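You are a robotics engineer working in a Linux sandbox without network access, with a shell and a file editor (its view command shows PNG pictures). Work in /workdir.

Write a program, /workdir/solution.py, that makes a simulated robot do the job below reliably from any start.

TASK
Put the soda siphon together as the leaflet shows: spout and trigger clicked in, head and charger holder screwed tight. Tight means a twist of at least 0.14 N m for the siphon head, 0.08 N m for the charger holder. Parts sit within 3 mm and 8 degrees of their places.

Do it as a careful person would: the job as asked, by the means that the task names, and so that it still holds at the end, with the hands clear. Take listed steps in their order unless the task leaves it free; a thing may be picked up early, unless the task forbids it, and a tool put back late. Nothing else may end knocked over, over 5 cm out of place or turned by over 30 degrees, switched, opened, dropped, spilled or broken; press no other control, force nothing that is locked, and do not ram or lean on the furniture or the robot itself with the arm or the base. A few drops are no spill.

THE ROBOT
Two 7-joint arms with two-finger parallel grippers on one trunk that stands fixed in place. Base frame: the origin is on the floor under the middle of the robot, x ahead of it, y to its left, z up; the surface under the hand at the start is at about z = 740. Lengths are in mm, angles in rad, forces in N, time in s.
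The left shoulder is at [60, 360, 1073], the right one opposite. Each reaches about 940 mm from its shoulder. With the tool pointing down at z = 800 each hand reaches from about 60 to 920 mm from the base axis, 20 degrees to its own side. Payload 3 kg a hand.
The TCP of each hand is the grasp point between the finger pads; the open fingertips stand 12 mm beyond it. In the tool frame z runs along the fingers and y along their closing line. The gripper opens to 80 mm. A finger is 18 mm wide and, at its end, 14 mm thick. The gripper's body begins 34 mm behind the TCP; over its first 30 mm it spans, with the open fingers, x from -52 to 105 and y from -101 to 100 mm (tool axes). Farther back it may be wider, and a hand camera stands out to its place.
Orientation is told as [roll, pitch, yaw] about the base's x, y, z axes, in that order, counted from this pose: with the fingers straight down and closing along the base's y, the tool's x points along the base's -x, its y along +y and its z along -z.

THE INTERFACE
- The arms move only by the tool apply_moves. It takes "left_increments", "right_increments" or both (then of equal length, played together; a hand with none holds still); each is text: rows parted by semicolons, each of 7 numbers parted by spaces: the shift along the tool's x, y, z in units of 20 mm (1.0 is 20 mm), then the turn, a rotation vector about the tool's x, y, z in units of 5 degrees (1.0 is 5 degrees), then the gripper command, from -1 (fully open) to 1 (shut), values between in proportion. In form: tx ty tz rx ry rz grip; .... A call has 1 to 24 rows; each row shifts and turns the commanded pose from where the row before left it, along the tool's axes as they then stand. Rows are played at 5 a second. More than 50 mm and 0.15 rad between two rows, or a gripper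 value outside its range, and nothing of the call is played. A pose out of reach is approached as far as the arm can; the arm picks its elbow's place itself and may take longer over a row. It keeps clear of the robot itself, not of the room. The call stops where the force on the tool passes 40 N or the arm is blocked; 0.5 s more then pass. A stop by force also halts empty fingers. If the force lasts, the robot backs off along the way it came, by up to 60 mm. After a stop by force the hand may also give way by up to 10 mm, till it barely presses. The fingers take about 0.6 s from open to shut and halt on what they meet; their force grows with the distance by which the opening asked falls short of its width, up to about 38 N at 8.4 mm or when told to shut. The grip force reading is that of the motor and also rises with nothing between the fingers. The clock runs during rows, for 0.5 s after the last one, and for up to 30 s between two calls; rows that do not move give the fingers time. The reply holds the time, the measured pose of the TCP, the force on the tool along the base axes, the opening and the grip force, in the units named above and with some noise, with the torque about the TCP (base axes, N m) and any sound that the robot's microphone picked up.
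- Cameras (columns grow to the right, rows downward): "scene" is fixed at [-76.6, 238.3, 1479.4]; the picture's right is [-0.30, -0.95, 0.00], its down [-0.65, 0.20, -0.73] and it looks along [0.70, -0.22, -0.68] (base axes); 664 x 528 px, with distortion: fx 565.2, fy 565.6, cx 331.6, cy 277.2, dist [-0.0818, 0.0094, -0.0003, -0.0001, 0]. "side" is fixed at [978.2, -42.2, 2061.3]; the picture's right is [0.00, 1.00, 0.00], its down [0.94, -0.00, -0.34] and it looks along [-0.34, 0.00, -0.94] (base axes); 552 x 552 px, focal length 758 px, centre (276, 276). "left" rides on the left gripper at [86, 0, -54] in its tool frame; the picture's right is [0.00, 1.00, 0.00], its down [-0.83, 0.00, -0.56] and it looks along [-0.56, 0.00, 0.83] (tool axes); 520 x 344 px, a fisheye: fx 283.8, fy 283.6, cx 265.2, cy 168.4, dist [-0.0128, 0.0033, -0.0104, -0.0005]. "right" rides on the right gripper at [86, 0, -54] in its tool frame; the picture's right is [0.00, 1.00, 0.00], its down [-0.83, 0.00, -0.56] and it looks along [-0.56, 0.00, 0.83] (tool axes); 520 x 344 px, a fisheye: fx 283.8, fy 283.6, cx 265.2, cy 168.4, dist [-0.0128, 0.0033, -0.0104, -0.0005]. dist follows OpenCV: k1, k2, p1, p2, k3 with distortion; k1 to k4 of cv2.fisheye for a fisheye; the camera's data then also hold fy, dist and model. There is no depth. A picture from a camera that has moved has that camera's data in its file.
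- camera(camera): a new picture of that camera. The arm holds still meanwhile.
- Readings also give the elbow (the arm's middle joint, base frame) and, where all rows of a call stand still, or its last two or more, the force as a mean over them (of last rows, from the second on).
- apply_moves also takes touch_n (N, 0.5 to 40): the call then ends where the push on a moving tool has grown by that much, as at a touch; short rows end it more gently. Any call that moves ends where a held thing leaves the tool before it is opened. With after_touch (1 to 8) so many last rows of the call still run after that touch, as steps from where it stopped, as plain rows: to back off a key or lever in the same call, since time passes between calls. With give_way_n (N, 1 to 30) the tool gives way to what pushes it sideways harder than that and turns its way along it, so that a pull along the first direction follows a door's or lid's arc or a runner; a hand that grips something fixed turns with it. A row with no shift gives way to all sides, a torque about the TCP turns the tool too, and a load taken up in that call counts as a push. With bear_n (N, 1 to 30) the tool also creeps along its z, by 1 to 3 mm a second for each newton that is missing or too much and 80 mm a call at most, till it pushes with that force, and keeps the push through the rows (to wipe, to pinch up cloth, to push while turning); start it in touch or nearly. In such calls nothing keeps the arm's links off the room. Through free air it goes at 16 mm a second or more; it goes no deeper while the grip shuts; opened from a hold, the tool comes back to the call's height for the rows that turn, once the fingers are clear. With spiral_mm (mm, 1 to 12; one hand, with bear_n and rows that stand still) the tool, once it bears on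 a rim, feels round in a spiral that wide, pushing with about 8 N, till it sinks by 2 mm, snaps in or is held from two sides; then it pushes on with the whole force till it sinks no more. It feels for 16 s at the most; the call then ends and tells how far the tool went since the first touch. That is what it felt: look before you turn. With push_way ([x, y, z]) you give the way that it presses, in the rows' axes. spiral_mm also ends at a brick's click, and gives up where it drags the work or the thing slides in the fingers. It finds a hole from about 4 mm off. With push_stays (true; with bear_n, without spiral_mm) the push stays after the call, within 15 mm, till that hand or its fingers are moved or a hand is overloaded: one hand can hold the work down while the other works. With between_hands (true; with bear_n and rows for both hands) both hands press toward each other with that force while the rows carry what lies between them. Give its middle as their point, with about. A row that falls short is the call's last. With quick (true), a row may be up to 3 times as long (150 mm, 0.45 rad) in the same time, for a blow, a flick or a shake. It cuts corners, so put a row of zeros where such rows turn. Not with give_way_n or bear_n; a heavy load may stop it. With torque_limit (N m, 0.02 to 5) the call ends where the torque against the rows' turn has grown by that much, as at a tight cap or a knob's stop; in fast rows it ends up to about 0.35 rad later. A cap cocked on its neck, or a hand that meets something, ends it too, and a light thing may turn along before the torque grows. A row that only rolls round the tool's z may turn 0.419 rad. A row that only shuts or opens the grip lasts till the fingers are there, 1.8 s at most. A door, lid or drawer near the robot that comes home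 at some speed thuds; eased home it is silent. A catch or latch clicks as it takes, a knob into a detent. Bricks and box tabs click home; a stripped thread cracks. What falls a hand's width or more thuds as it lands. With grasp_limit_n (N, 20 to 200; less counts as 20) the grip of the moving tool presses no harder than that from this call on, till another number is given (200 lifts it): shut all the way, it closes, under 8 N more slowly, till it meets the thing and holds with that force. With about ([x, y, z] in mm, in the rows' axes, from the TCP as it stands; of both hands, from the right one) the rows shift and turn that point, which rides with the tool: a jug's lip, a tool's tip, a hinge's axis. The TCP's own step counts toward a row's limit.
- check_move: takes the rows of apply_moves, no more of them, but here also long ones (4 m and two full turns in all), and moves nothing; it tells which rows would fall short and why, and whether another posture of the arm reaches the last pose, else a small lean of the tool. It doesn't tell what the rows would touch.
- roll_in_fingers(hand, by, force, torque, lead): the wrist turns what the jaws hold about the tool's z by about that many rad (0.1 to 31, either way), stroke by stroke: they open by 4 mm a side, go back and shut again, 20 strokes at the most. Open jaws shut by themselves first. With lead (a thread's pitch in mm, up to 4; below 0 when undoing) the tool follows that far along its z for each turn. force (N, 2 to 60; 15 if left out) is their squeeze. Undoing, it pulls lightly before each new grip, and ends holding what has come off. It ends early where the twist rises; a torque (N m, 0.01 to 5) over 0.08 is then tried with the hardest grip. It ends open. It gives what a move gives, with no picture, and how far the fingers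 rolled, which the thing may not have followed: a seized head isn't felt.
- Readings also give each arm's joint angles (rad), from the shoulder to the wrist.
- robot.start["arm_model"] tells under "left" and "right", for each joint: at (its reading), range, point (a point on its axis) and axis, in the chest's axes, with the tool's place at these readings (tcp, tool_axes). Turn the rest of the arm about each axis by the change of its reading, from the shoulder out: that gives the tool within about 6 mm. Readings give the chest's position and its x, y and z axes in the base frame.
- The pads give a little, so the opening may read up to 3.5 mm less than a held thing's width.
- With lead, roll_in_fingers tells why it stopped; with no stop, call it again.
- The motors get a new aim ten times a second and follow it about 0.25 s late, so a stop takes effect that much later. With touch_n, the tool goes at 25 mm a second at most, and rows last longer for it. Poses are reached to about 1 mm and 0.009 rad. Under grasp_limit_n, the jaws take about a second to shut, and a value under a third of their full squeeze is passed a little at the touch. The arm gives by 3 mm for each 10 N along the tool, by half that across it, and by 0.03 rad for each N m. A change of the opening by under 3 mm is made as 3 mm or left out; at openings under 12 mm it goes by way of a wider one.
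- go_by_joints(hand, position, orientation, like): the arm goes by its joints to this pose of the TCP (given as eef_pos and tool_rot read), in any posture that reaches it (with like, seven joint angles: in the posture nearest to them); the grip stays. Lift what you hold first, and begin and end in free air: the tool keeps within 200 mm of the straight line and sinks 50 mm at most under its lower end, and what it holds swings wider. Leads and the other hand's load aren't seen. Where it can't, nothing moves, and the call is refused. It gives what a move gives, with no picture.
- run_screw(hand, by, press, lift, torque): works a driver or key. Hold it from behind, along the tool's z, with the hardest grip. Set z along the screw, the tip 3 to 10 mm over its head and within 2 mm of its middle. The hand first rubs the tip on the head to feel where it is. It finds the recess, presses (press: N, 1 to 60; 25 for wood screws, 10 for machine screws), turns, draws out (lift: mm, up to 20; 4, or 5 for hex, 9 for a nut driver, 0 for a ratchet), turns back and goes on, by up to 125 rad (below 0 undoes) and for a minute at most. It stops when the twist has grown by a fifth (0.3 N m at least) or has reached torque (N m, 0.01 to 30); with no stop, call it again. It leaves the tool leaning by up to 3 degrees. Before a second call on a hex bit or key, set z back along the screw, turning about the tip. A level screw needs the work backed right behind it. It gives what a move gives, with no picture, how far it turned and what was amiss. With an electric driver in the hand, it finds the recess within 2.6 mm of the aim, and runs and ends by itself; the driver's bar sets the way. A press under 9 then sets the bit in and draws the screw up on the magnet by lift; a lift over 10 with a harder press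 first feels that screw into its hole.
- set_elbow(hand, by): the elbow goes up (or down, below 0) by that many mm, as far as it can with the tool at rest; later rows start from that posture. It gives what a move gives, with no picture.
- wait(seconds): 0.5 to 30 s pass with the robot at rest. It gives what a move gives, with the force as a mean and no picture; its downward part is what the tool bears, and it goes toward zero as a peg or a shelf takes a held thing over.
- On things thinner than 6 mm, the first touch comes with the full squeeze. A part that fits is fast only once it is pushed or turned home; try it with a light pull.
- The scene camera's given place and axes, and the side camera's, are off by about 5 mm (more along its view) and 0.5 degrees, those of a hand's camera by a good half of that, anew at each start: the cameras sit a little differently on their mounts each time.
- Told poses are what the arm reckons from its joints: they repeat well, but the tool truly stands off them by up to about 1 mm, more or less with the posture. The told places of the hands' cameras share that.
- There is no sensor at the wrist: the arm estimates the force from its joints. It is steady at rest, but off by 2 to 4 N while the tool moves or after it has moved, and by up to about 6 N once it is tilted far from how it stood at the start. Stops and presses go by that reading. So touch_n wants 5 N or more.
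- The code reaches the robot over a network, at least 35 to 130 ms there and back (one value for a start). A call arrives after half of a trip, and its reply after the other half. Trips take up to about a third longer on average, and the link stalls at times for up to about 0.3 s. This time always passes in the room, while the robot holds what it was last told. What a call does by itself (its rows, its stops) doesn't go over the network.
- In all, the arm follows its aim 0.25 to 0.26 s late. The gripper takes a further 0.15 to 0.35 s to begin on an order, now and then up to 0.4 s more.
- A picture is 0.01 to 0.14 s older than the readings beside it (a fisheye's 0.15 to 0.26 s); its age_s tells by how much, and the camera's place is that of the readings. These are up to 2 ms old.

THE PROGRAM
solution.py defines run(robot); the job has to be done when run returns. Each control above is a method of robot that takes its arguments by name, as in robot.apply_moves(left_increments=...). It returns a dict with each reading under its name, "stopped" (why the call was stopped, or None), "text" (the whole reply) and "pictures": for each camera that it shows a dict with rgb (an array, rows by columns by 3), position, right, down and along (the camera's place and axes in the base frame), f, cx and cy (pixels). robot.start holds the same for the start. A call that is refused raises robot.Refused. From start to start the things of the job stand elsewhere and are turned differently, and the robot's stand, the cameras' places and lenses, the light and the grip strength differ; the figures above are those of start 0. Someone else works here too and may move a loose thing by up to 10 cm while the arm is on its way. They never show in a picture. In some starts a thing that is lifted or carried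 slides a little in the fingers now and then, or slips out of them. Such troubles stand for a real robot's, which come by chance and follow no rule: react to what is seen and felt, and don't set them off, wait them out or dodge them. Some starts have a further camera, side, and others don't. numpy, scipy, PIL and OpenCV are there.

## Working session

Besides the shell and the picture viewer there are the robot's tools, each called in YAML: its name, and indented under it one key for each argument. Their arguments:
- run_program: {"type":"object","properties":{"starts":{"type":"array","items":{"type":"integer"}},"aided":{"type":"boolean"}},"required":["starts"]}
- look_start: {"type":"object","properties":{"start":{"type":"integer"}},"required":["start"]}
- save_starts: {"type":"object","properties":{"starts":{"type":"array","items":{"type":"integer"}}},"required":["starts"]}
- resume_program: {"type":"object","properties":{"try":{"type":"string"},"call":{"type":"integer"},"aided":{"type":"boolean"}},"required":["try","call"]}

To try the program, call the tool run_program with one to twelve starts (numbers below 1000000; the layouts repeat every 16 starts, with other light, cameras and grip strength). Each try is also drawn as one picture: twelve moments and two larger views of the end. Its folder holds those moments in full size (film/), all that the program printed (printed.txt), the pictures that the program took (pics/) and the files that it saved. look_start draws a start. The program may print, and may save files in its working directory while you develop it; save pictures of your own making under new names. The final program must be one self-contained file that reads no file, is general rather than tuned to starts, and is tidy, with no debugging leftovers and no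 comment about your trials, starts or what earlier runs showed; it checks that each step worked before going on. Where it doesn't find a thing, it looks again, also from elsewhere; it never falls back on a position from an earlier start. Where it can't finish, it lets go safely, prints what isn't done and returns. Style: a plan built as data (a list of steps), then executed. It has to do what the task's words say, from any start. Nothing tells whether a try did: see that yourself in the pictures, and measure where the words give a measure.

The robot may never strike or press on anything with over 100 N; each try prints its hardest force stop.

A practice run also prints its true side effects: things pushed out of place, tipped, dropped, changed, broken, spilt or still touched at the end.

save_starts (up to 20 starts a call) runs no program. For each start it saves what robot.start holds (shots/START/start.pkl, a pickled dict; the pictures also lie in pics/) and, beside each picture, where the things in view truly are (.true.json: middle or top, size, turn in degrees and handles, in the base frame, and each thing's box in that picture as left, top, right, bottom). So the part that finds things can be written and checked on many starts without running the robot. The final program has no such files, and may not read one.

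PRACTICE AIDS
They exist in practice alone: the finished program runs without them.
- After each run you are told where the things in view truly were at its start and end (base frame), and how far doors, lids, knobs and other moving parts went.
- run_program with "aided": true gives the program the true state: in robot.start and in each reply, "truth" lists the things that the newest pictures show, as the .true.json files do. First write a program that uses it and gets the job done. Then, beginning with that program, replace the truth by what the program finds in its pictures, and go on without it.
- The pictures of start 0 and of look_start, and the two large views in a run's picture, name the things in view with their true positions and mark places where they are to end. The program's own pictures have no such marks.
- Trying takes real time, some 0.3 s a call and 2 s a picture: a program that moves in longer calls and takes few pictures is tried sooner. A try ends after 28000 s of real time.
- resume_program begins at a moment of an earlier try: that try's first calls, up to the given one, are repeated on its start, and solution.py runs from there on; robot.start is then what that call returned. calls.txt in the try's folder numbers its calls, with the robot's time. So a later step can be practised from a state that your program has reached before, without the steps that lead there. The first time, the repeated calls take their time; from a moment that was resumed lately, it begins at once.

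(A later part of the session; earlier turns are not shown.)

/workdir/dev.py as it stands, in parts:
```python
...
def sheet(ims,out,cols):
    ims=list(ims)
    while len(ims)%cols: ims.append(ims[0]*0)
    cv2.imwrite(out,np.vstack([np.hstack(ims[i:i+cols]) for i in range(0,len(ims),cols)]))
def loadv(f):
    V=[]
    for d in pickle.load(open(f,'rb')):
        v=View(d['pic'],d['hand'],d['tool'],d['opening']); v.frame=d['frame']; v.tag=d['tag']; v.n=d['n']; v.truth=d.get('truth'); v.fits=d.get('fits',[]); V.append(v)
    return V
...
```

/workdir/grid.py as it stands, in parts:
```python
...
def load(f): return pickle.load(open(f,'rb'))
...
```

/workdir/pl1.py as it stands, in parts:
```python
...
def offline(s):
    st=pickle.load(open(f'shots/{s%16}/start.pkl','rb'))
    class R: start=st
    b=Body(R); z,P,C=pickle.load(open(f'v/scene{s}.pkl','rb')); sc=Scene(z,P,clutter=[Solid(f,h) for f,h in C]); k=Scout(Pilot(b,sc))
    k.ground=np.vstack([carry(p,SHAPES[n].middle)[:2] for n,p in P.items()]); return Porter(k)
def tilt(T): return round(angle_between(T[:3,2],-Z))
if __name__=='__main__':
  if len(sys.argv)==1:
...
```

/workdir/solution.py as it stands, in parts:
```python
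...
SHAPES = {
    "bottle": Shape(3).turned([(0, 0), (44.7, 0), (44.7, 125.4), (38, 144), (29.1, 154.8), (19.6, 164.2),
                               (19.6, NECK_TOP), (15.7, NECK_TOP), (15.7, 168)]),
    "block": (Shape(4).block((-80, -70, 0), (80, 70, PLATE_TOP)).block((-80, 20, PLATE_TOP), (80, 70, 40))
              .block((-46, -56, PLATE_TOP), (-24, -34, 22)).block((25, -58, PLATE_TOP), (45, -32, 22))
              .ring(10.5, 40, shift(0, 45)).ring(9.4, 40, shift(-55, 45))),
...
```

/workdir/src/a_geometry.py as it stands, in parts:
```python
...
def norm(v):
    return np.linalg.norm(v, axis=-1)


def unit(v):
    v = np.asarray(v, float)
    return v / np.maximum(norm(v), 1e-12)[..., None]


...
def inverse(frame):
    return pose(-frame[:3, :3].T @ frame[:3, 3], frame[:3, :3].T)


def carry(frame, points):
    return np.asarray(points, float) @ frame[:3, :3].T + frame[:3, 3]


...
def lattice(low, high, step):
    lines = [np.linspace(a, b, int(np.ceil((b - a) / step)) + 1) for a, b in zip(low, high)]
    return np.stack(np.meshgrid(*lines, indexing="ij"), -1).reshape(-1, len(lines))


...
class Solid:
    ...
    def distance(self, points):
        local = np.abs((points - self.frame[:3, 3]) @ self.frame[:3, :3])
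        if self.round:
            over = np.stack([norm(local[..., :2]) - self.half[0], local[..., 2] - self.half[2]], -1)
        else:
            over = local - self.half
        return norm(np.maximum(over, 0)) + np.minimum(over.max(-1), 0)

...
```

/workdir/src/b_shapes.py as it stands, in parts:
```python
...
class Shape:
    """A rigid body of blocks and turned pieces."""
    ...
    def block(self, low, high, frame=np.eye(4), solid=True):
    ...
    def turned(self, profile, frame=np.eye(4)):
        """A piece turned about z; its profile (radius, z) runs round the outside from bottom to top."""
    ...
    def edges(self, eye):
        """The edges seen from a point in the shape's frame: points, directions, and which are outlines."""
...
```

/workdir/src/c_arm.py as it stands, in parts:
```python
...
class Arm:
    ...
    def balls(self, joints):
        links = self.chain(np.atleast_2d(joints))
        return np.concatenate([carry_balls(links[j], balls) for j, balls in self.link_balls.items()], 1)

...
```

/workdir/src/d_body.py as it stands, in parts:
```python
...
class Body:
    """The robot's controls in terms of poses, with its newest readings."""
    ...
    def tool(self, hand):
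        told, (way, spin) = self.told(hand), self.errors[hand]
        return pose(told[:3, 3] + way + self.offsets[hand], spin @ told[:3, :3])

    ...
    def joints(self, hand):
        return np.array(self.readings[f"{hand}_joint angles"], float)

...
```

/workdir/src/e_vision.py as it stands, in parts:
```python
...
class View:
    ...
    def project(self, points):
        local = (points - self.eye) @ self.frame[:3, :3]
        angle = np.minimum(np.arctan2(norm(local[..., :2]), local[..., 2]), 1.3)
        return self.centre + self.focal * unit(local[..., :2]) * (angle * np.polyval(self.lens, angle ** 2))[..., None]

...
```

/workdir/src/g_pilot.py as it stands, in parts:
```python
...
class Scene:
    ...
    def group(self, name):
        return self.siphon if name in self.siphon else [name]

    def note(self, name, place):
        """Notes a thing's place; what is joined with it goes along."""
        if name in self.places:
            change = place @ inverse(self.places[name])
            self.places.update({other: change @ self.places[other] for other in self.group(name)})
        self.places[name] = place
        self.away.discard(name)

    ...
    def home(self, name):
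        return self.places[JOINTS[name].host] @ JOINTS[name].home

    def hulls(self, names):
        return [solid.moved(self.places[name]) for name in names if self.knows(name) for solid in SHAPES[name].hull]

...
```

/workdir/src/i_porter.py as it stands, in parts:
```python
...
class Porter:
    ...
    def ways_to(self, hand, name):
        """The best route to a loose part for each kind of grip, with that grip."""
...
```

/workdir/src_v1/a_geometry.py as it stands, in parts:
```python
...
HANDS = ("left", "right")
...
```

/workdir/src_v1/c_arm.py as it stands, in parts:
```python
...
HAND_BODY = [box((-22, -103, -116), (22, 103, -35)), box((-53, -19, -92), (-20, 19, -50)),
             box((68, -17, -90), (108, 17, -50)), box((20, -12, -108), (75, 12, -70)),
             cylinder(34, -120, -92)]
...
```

```bash
cd /workdir && cat > pl2.py <<'E'
from pl1 import *
CASES=[(18,'spout'),(19,'trigger'),(21,'seal'),(22,'spout'),(23,'seal'),(23,'spout'),(23,'trigger'),(26,'trigger'),(28,'seal'),(28,'trigger'),(29,'sleeve'),(29,'seal'),(29,'spout'),(29,'holder'),(30,'seal')]
def stage(s,n):
    po=offline(s); sc=po.scene
    for m in JOINTS:
        if m==n: break
        sc.note(m,sc.home(m)); sc.siphon.append(m)
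    return po
def picture(s,n):
    po=stage(s,n); sc=po.scene; c=carry(sc.places[n],SHAPES[n].middle); im=np.full((400,400,3),255,np.uint8)
    g=lattice((-160,-160),(160,160),0.802)[:160000].reshape(400,400,2); 
    for z,col in ((745,200),(765,160),(790,110),(850,60),(950,0)):
        p=np.dstack([c[0]-g[...,0],c[1]-g[...,1],np.full((400,400),z)])
        for k,S in enumerate((sc.clutter[:1],sc.hulls(set(sc.places)-{n}))):
            im[np.min([q.distance(p) for q in S],0)<0]=(255,col,col) if k==0 else (col,col,col)
    p[...,2]=c[2]; im[np.min([q.distance(p) for q in sc.hulls([n])],0)<0]=(0,0,255)
    for a in po.body.arms.values():
        d=unit((a.shoulder-c)[:2])*40; cv2.line(im,(200,200),(int(200-d[1]),int(200-d[0])),(0,160,0),1)
    cv2.putText(im,f"{s} {n} "+' '.join(f"{norm((a.shoulder-c)[:2]):.0f}" for a in po.body.arms.values()),(3,15),0,0.5,(0,0,200),1); cv2.rectangle(im,(0,0),(399,399),(0,0,0),1); return im
if __name__=='__main__':
  if sys.argv[1]=='p': sheet([picture(s,n) for s,n in CASES],sys.argv[2],4); sys.exit()
  for s,n in CASES[int(sys.argv[1])::2]:
    po=stage(s,n); sc=po.scene; c=carry(sc.places[n],SHAPES[n].middle); out=[]
    cnt=lambda:[len(po.ways_to(h,n)) for h in HANDS]
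    for m in list(sc.places):
        if m!=n and m not in sc.siphon[1:] and norm((carry(sc.places[m],SHAPES[m].middle)-c)[:2])<220:
            G=sc.group(m); sc.away|=set(G); k=cnt(); sc.away-=set(G)
            if sum(k): out.append((m,k))
    C=sc.clutter; sc.clutter=[]; out.append(('leaflet',cnt())); sc.clutter=C
    print(s,n,cnt(),out,flush=True)
E
export OMP_NUM_THREADS=1; (python3 pl2.py 0 > v/o1.txt 2>&1 & python3 pl2.py 1 > v/o2.txt 2>&1; wait); cat v/o1.txt v/o2.txt | sort; python3 pl2.py p v/tight1.png
```

```text
18 spout [0, 0] [('leaflet', [0, 0])]
19 trigger [0, 0] [('bottle', [4, 4]), ('leaflet', [0, 0])]
21 seal [0, 0] [('tube', [3, 1]), ('leaflet', [0, 11])]
22 spout [0, 0] [('leaflet', [0, 25])]
23 seal [0, 0] [('bottle', [12, 12]), ('head', [3, 2]), ('leaflet', [13, 14])]
23 spout [0, 0] [('leaflet', [0, 0])]
23 trigger [0, 0] [('bottle', [20, 23]), ('charger', [4, 3]), ('leaflet', [0, 0])]
26 trigger [0, 0] [('block', [2, 24]), ('leaflet', [0, 0])]
28 seal [0, 0] [('bottle', [5, 13]), ('tube', [1, 0]), ('leaflet', [0, 0])]
28 trigger [0, 0] [('block', [2, 0]), ('leaflet', [0, 0])]
29 holder [0, 0] [('bottle', [32, 30]), ('leaflet', [0, 0])]
29 seal [0, 0] [('tube', [0, 4]), ('leaflet', [0, 11])]
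29 sleeve [0, 0] [('tube', [0, 3]), ('leaflet', [0, 11])]
29 spout [0, 0] [('leaflet', [0, 0])]
30 seal [0, 0] [('tube', [1, 0]), ('charger', [1, 0]), ('leaflet', [6, 0])]
```

View /workdir/v/tight1.png

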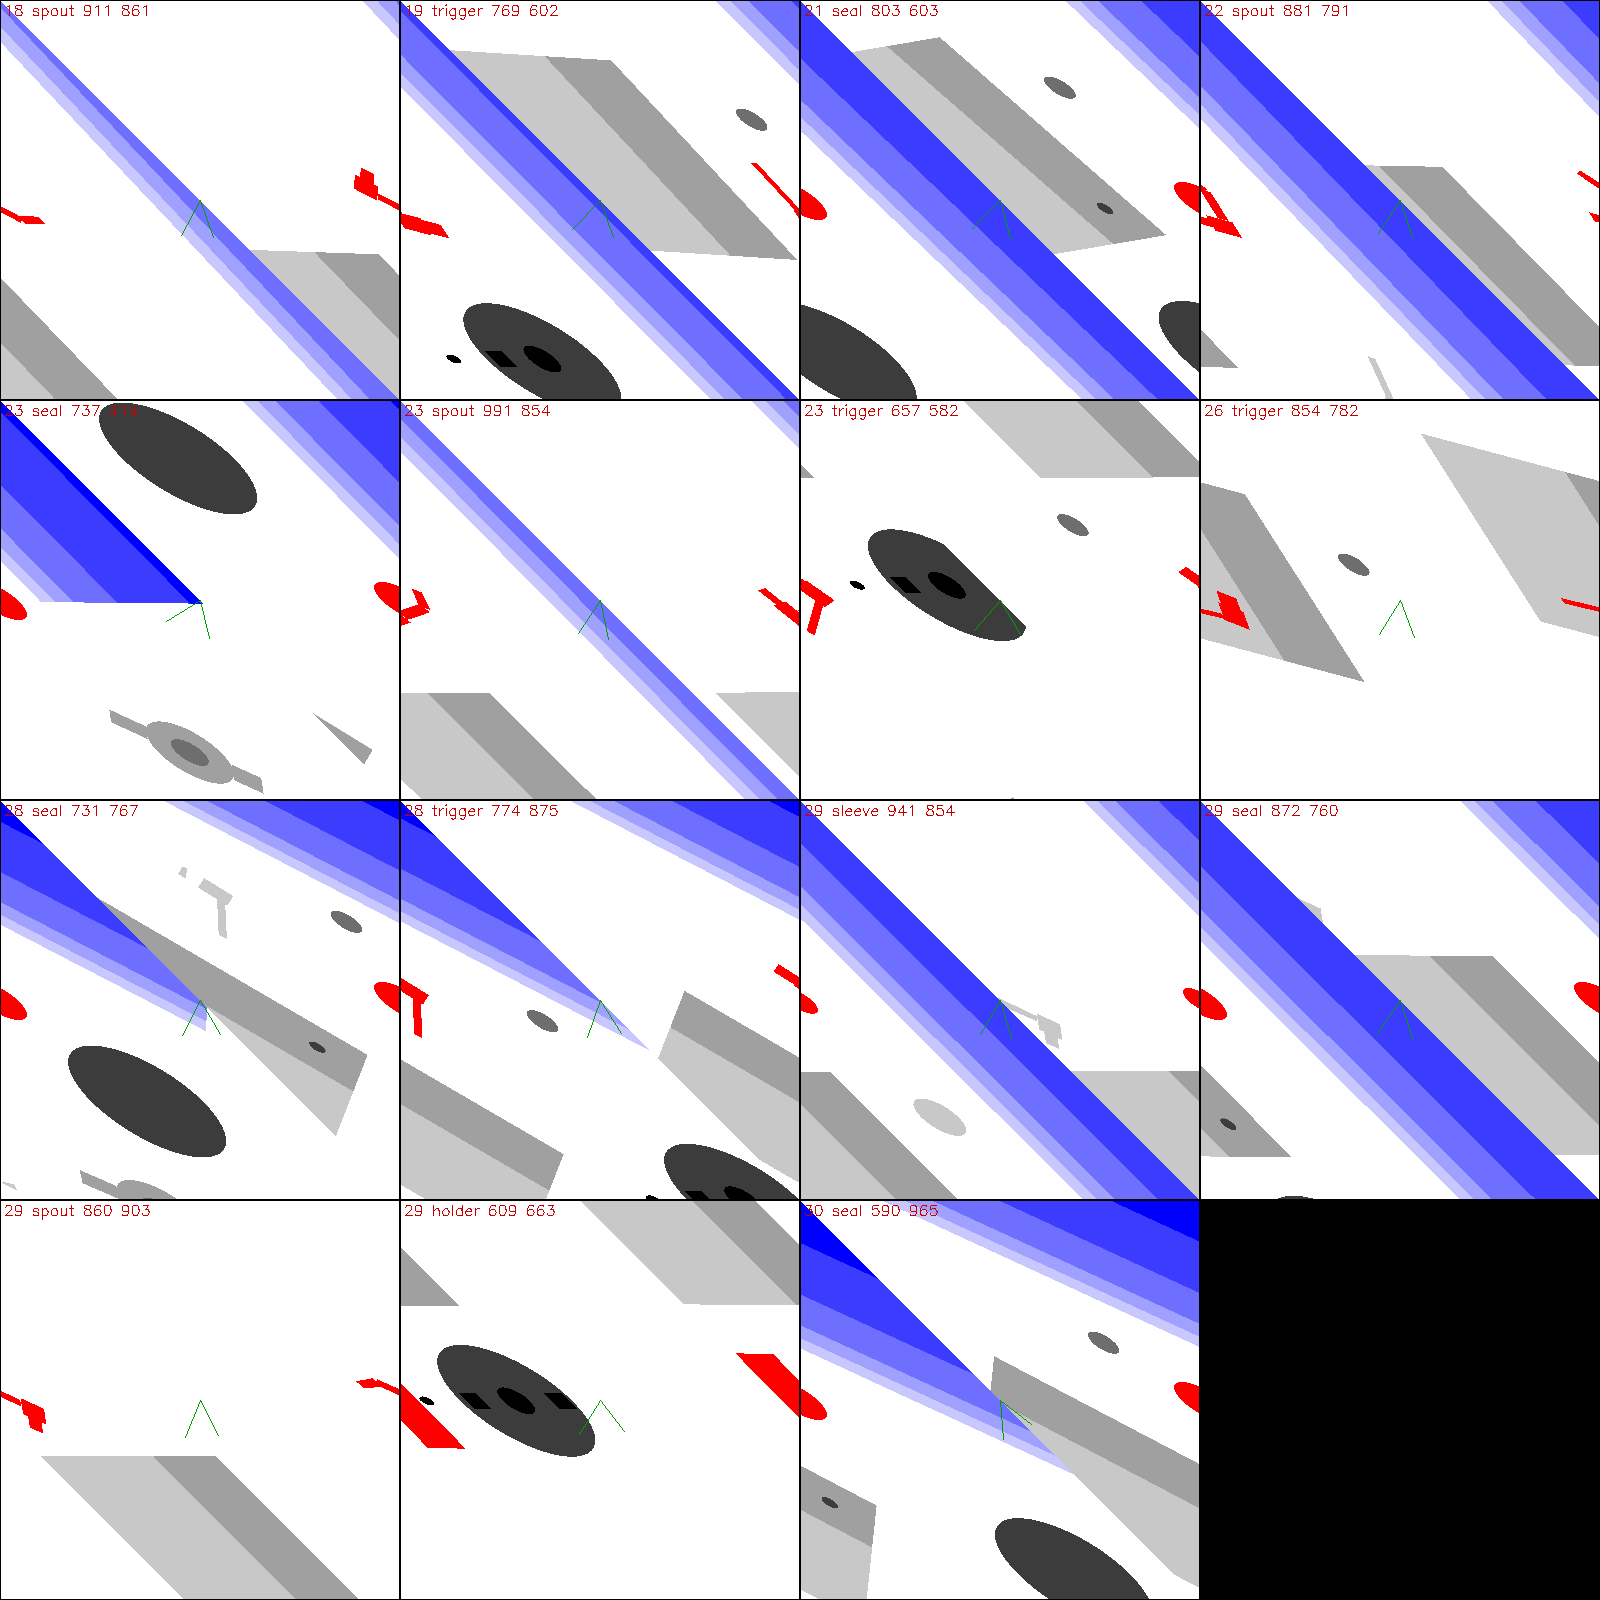

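```bash
cd /workdir && python3 - <<'E'
s=open('pl2.py').read()
s=s.replace("np.full((400,400,3)","np.full((320,320,3)").replace("g=lattice((-160,-160),(160,160),0.802)[:160000].reshape(400,400,2); ","g=lattice((-159.5,-159.5),(159.5,159.5),1).reshape(320,320,2)").replace("np.full((400,400),z)","np.full((320,320),z)").replace("(200,200),(int(200-d[1]),int(200-d[0]))","(160,160),(int(160-d[1]),int(160-d[0]))").replace("(399,399)","(319,319)")
open('pl2.py','w').write(s)
E
python3 pl2.py p v/tight2.png
```

```text
(no output)
```

View /workdir/v/tight2.png

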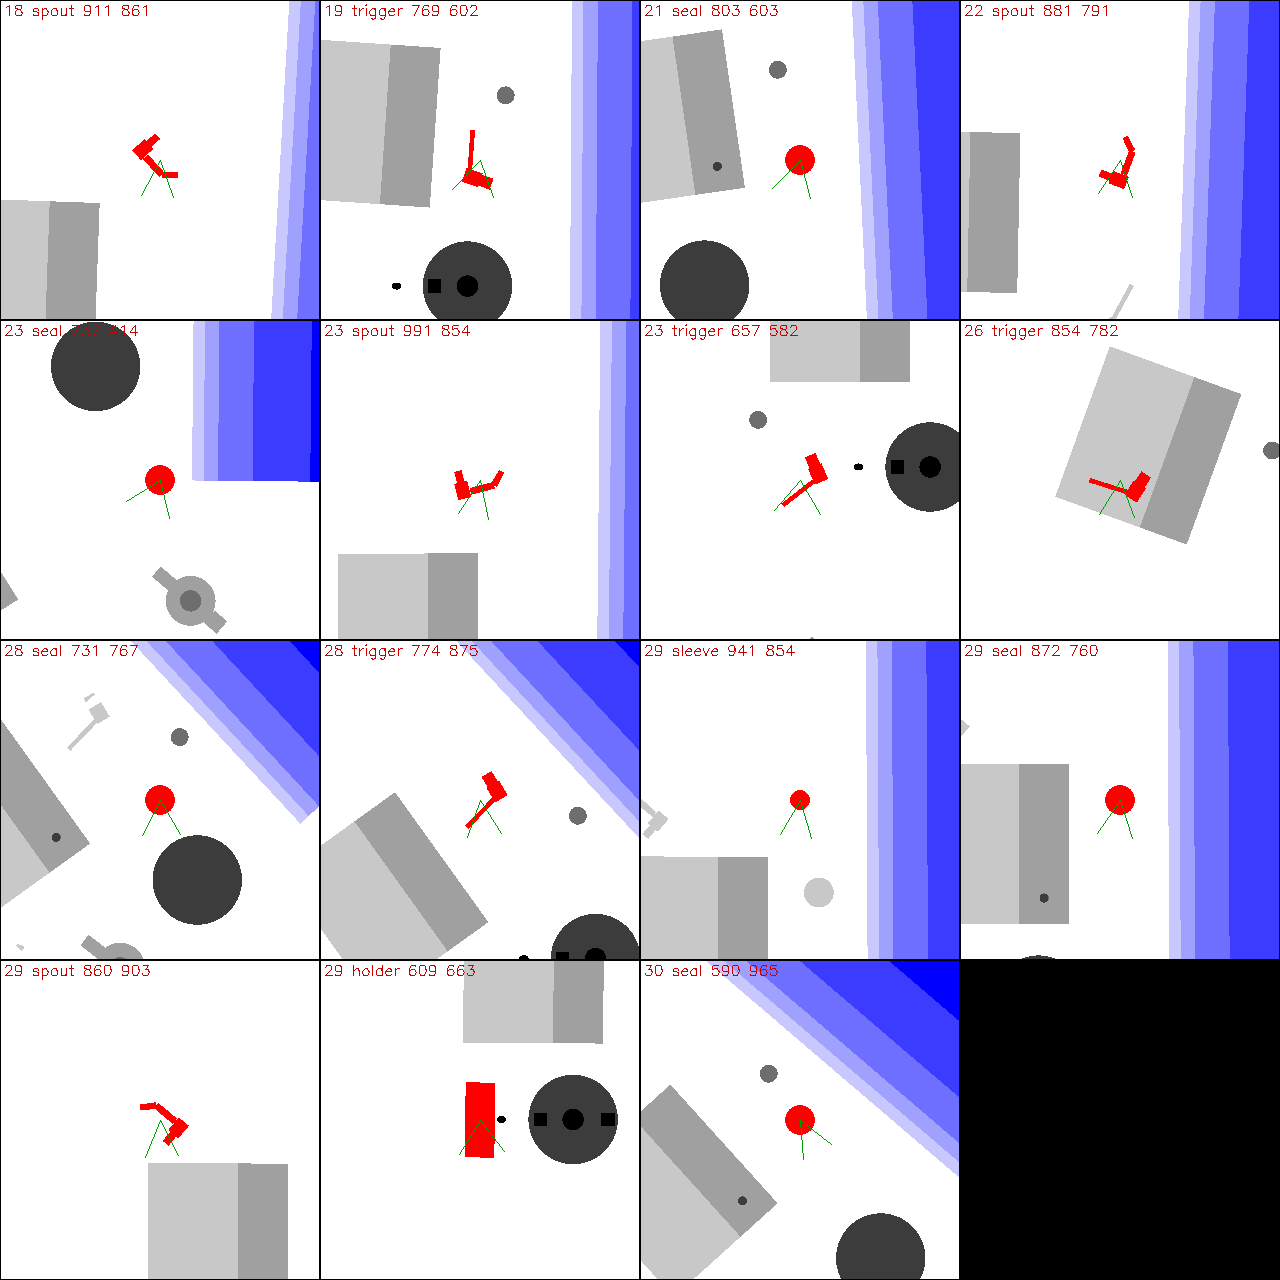

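```bash
cd /workdir && cat > tmp1.py <<'E'
from pl1 import *
ims=[]
for s,cam in ((1,'scene'),(10,'scene'),(2,'side'),(12,'side'),(7,'scene'),(14,'scene')):
    st=pickle.load(open(f'shots/{s}/start.pkl','rb'))
    class R: start=st
    b=Body(R); p=st['pictures'][cam]; im=cv2.resize(p['rgb'][:,:,::-1],None,fx=1.5,fy=1.5)
    A=np.array([p['right'],p['down'],p['along']])
    def pr(x):
        l=(x-p['position'])@A.T; u=l[...,:2]/l[...,2:]; r2=(u**2).sum(-1,keepdims=True); d=p.get('dist') or [0,0]
        return (u*(1+d[0]*r2+d[1]*r2**2)*p['f']+[p['cx'],p['cy']])*1.5,p['f']/l[...,2]*1.5
    h='right' if s!=1 and s!=10 else 'left'
    for ball in b.arms[h].balls(b.joints(h))[0][-11:]:
        c,k=pr(ball[:3]); cv2.circle(im,tuple(c.astype(int)),int(k*ball[3]),(0,255,0),1)
    c,_=pr(carry(b.tool(h),(0,0,-130))); x,y=c.astype(int); im=cv2.copyMakeBorder(im,200,200,200,200,0); ims.append(im[y:y+400,x:x+400])
sheet(ims,'v/wrist1.png',3)
E
python3 tmp1.py
```

```text
Traceback (most recent call last):
  File "/workdir/tmp1.py", line 13, in <module>
    c,k=pr(ball[:3]); cv2.circle(im,tuple(c.astype(int)),int(k*ball[3]),(0,255,0),1)
        ~~^^^^^^^^^^
  File "/workdir/tmp1.py", line 9, in pr
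    l=(x-p['position'])@A.T; u=l[...,:2]/l[...,2:]; r2=(u**2).sum(-1,keepdims=True); d=p.get('dist') or [0,0]
                                                                                       ^^^^^^^^^^^^^^^^^^^^^^
ValueError: The truth value of an array with more than one element is ambiguous. Use a.any() or a.all()
```

View /workdir/v/wrist1.png

```text
The path /workdir/v/wrist1.png does not exist. Please provide a valid path.
```

```bash
cd /workdir && sed -i "s/d=p.get('dist') or \[0,0\]/d=p.get('dist',[0,0]); d=[0,0] if d is None else d/" tmp1.py && python3 tmp1.py
```

```text
Traceback (most recent call last):
  File "/workdir/tmp1.py", line 15, in <module>
    sheet(ims,'v/wrist1.png',3)
    ~~~~~^^^^^^^^^^^^^^^^^^^^^^
  File "/workdir/dev.py", line 25, in sheet
    cv2.imwrite(out,np.vstack([np.hstack(ims[i:i+cols]) for i in range(0,len(ims),cols)]))
                               ~~~~~~~~~^^^^^^^^^^^^^^^
ValueError: all the input array dimensions except for the concatenation axis must match exactly, but along dimension 0, the array at index 0 has size 400 and the array at index 2 has size 0
```

View /workdir/v/wrist1.png

```text
The path /workdir/v/wrist1.png does not exist. Please provide a valid path.
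```

```bash
cd /workdir && cat > tmp1.py <<'E'
from pl1 import *
ims=[]
for run in ('009','012','013'):
    V=loadv(f'runs/{run}_start4/data.pkl')
    for a,b in zip(V,V[1:]):
        if b.n==a.n+2 and a.hand!=b.hand and any(k in a.tag for k in ('meet','align')):
            for v,o in ((a,b),(b,a)):
                c=v.project(carry(o.tool,(0,0,-130)))
                if 30<c[0]<490 and 20<c[1]<324 and (carry(o.tool,(0,0,-130))-v.eye)@v.frame[:3,2]>0:
                    im=v.rgb[:,:,::-1].copy()
                    for k in HAND_BODY:
                        sh=Shape(4).block(-np.array(k.half),k.half) if not k.round else Shape(4).turned([(0,-k.half[2]),(k.half[0],-k.half[2]),(k.half[0],k.half[2]),(0,k.half[2])])
                        F=o.tool@k.frame
                        for p in v.project(carry(F,sh.edges(carry(inverse(F),v.eye))[0])): cv2.circle(im,tuple(np.round(p).astype(int)),0,(0,255,0),-1)
                    for nm,q in (('+x',(70,0,-142)),('-x',(-70,0,-142)),('+y',(0,70,-142)),('-y',(0,-70,-142))):
                        p=tuple(v.project(carry(o.tool,q)).astype(int)); cv2.putText(im,nm,p,0,0.5,(0,0,255),1); cv2.circle(im,p,2,(0,0,255),-1)
                    cv2.putText(im,f'{run} {a.tag} sees {o.hand}',(3,13),0,0.45,(0,255,255),1); ims.append(im)
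print(len(ims)); sheet(ims[::max(1,len(ims)//6)][:6],'v/wrist2.png',3)
E
python3 tmp1.py
```

```text
9
```

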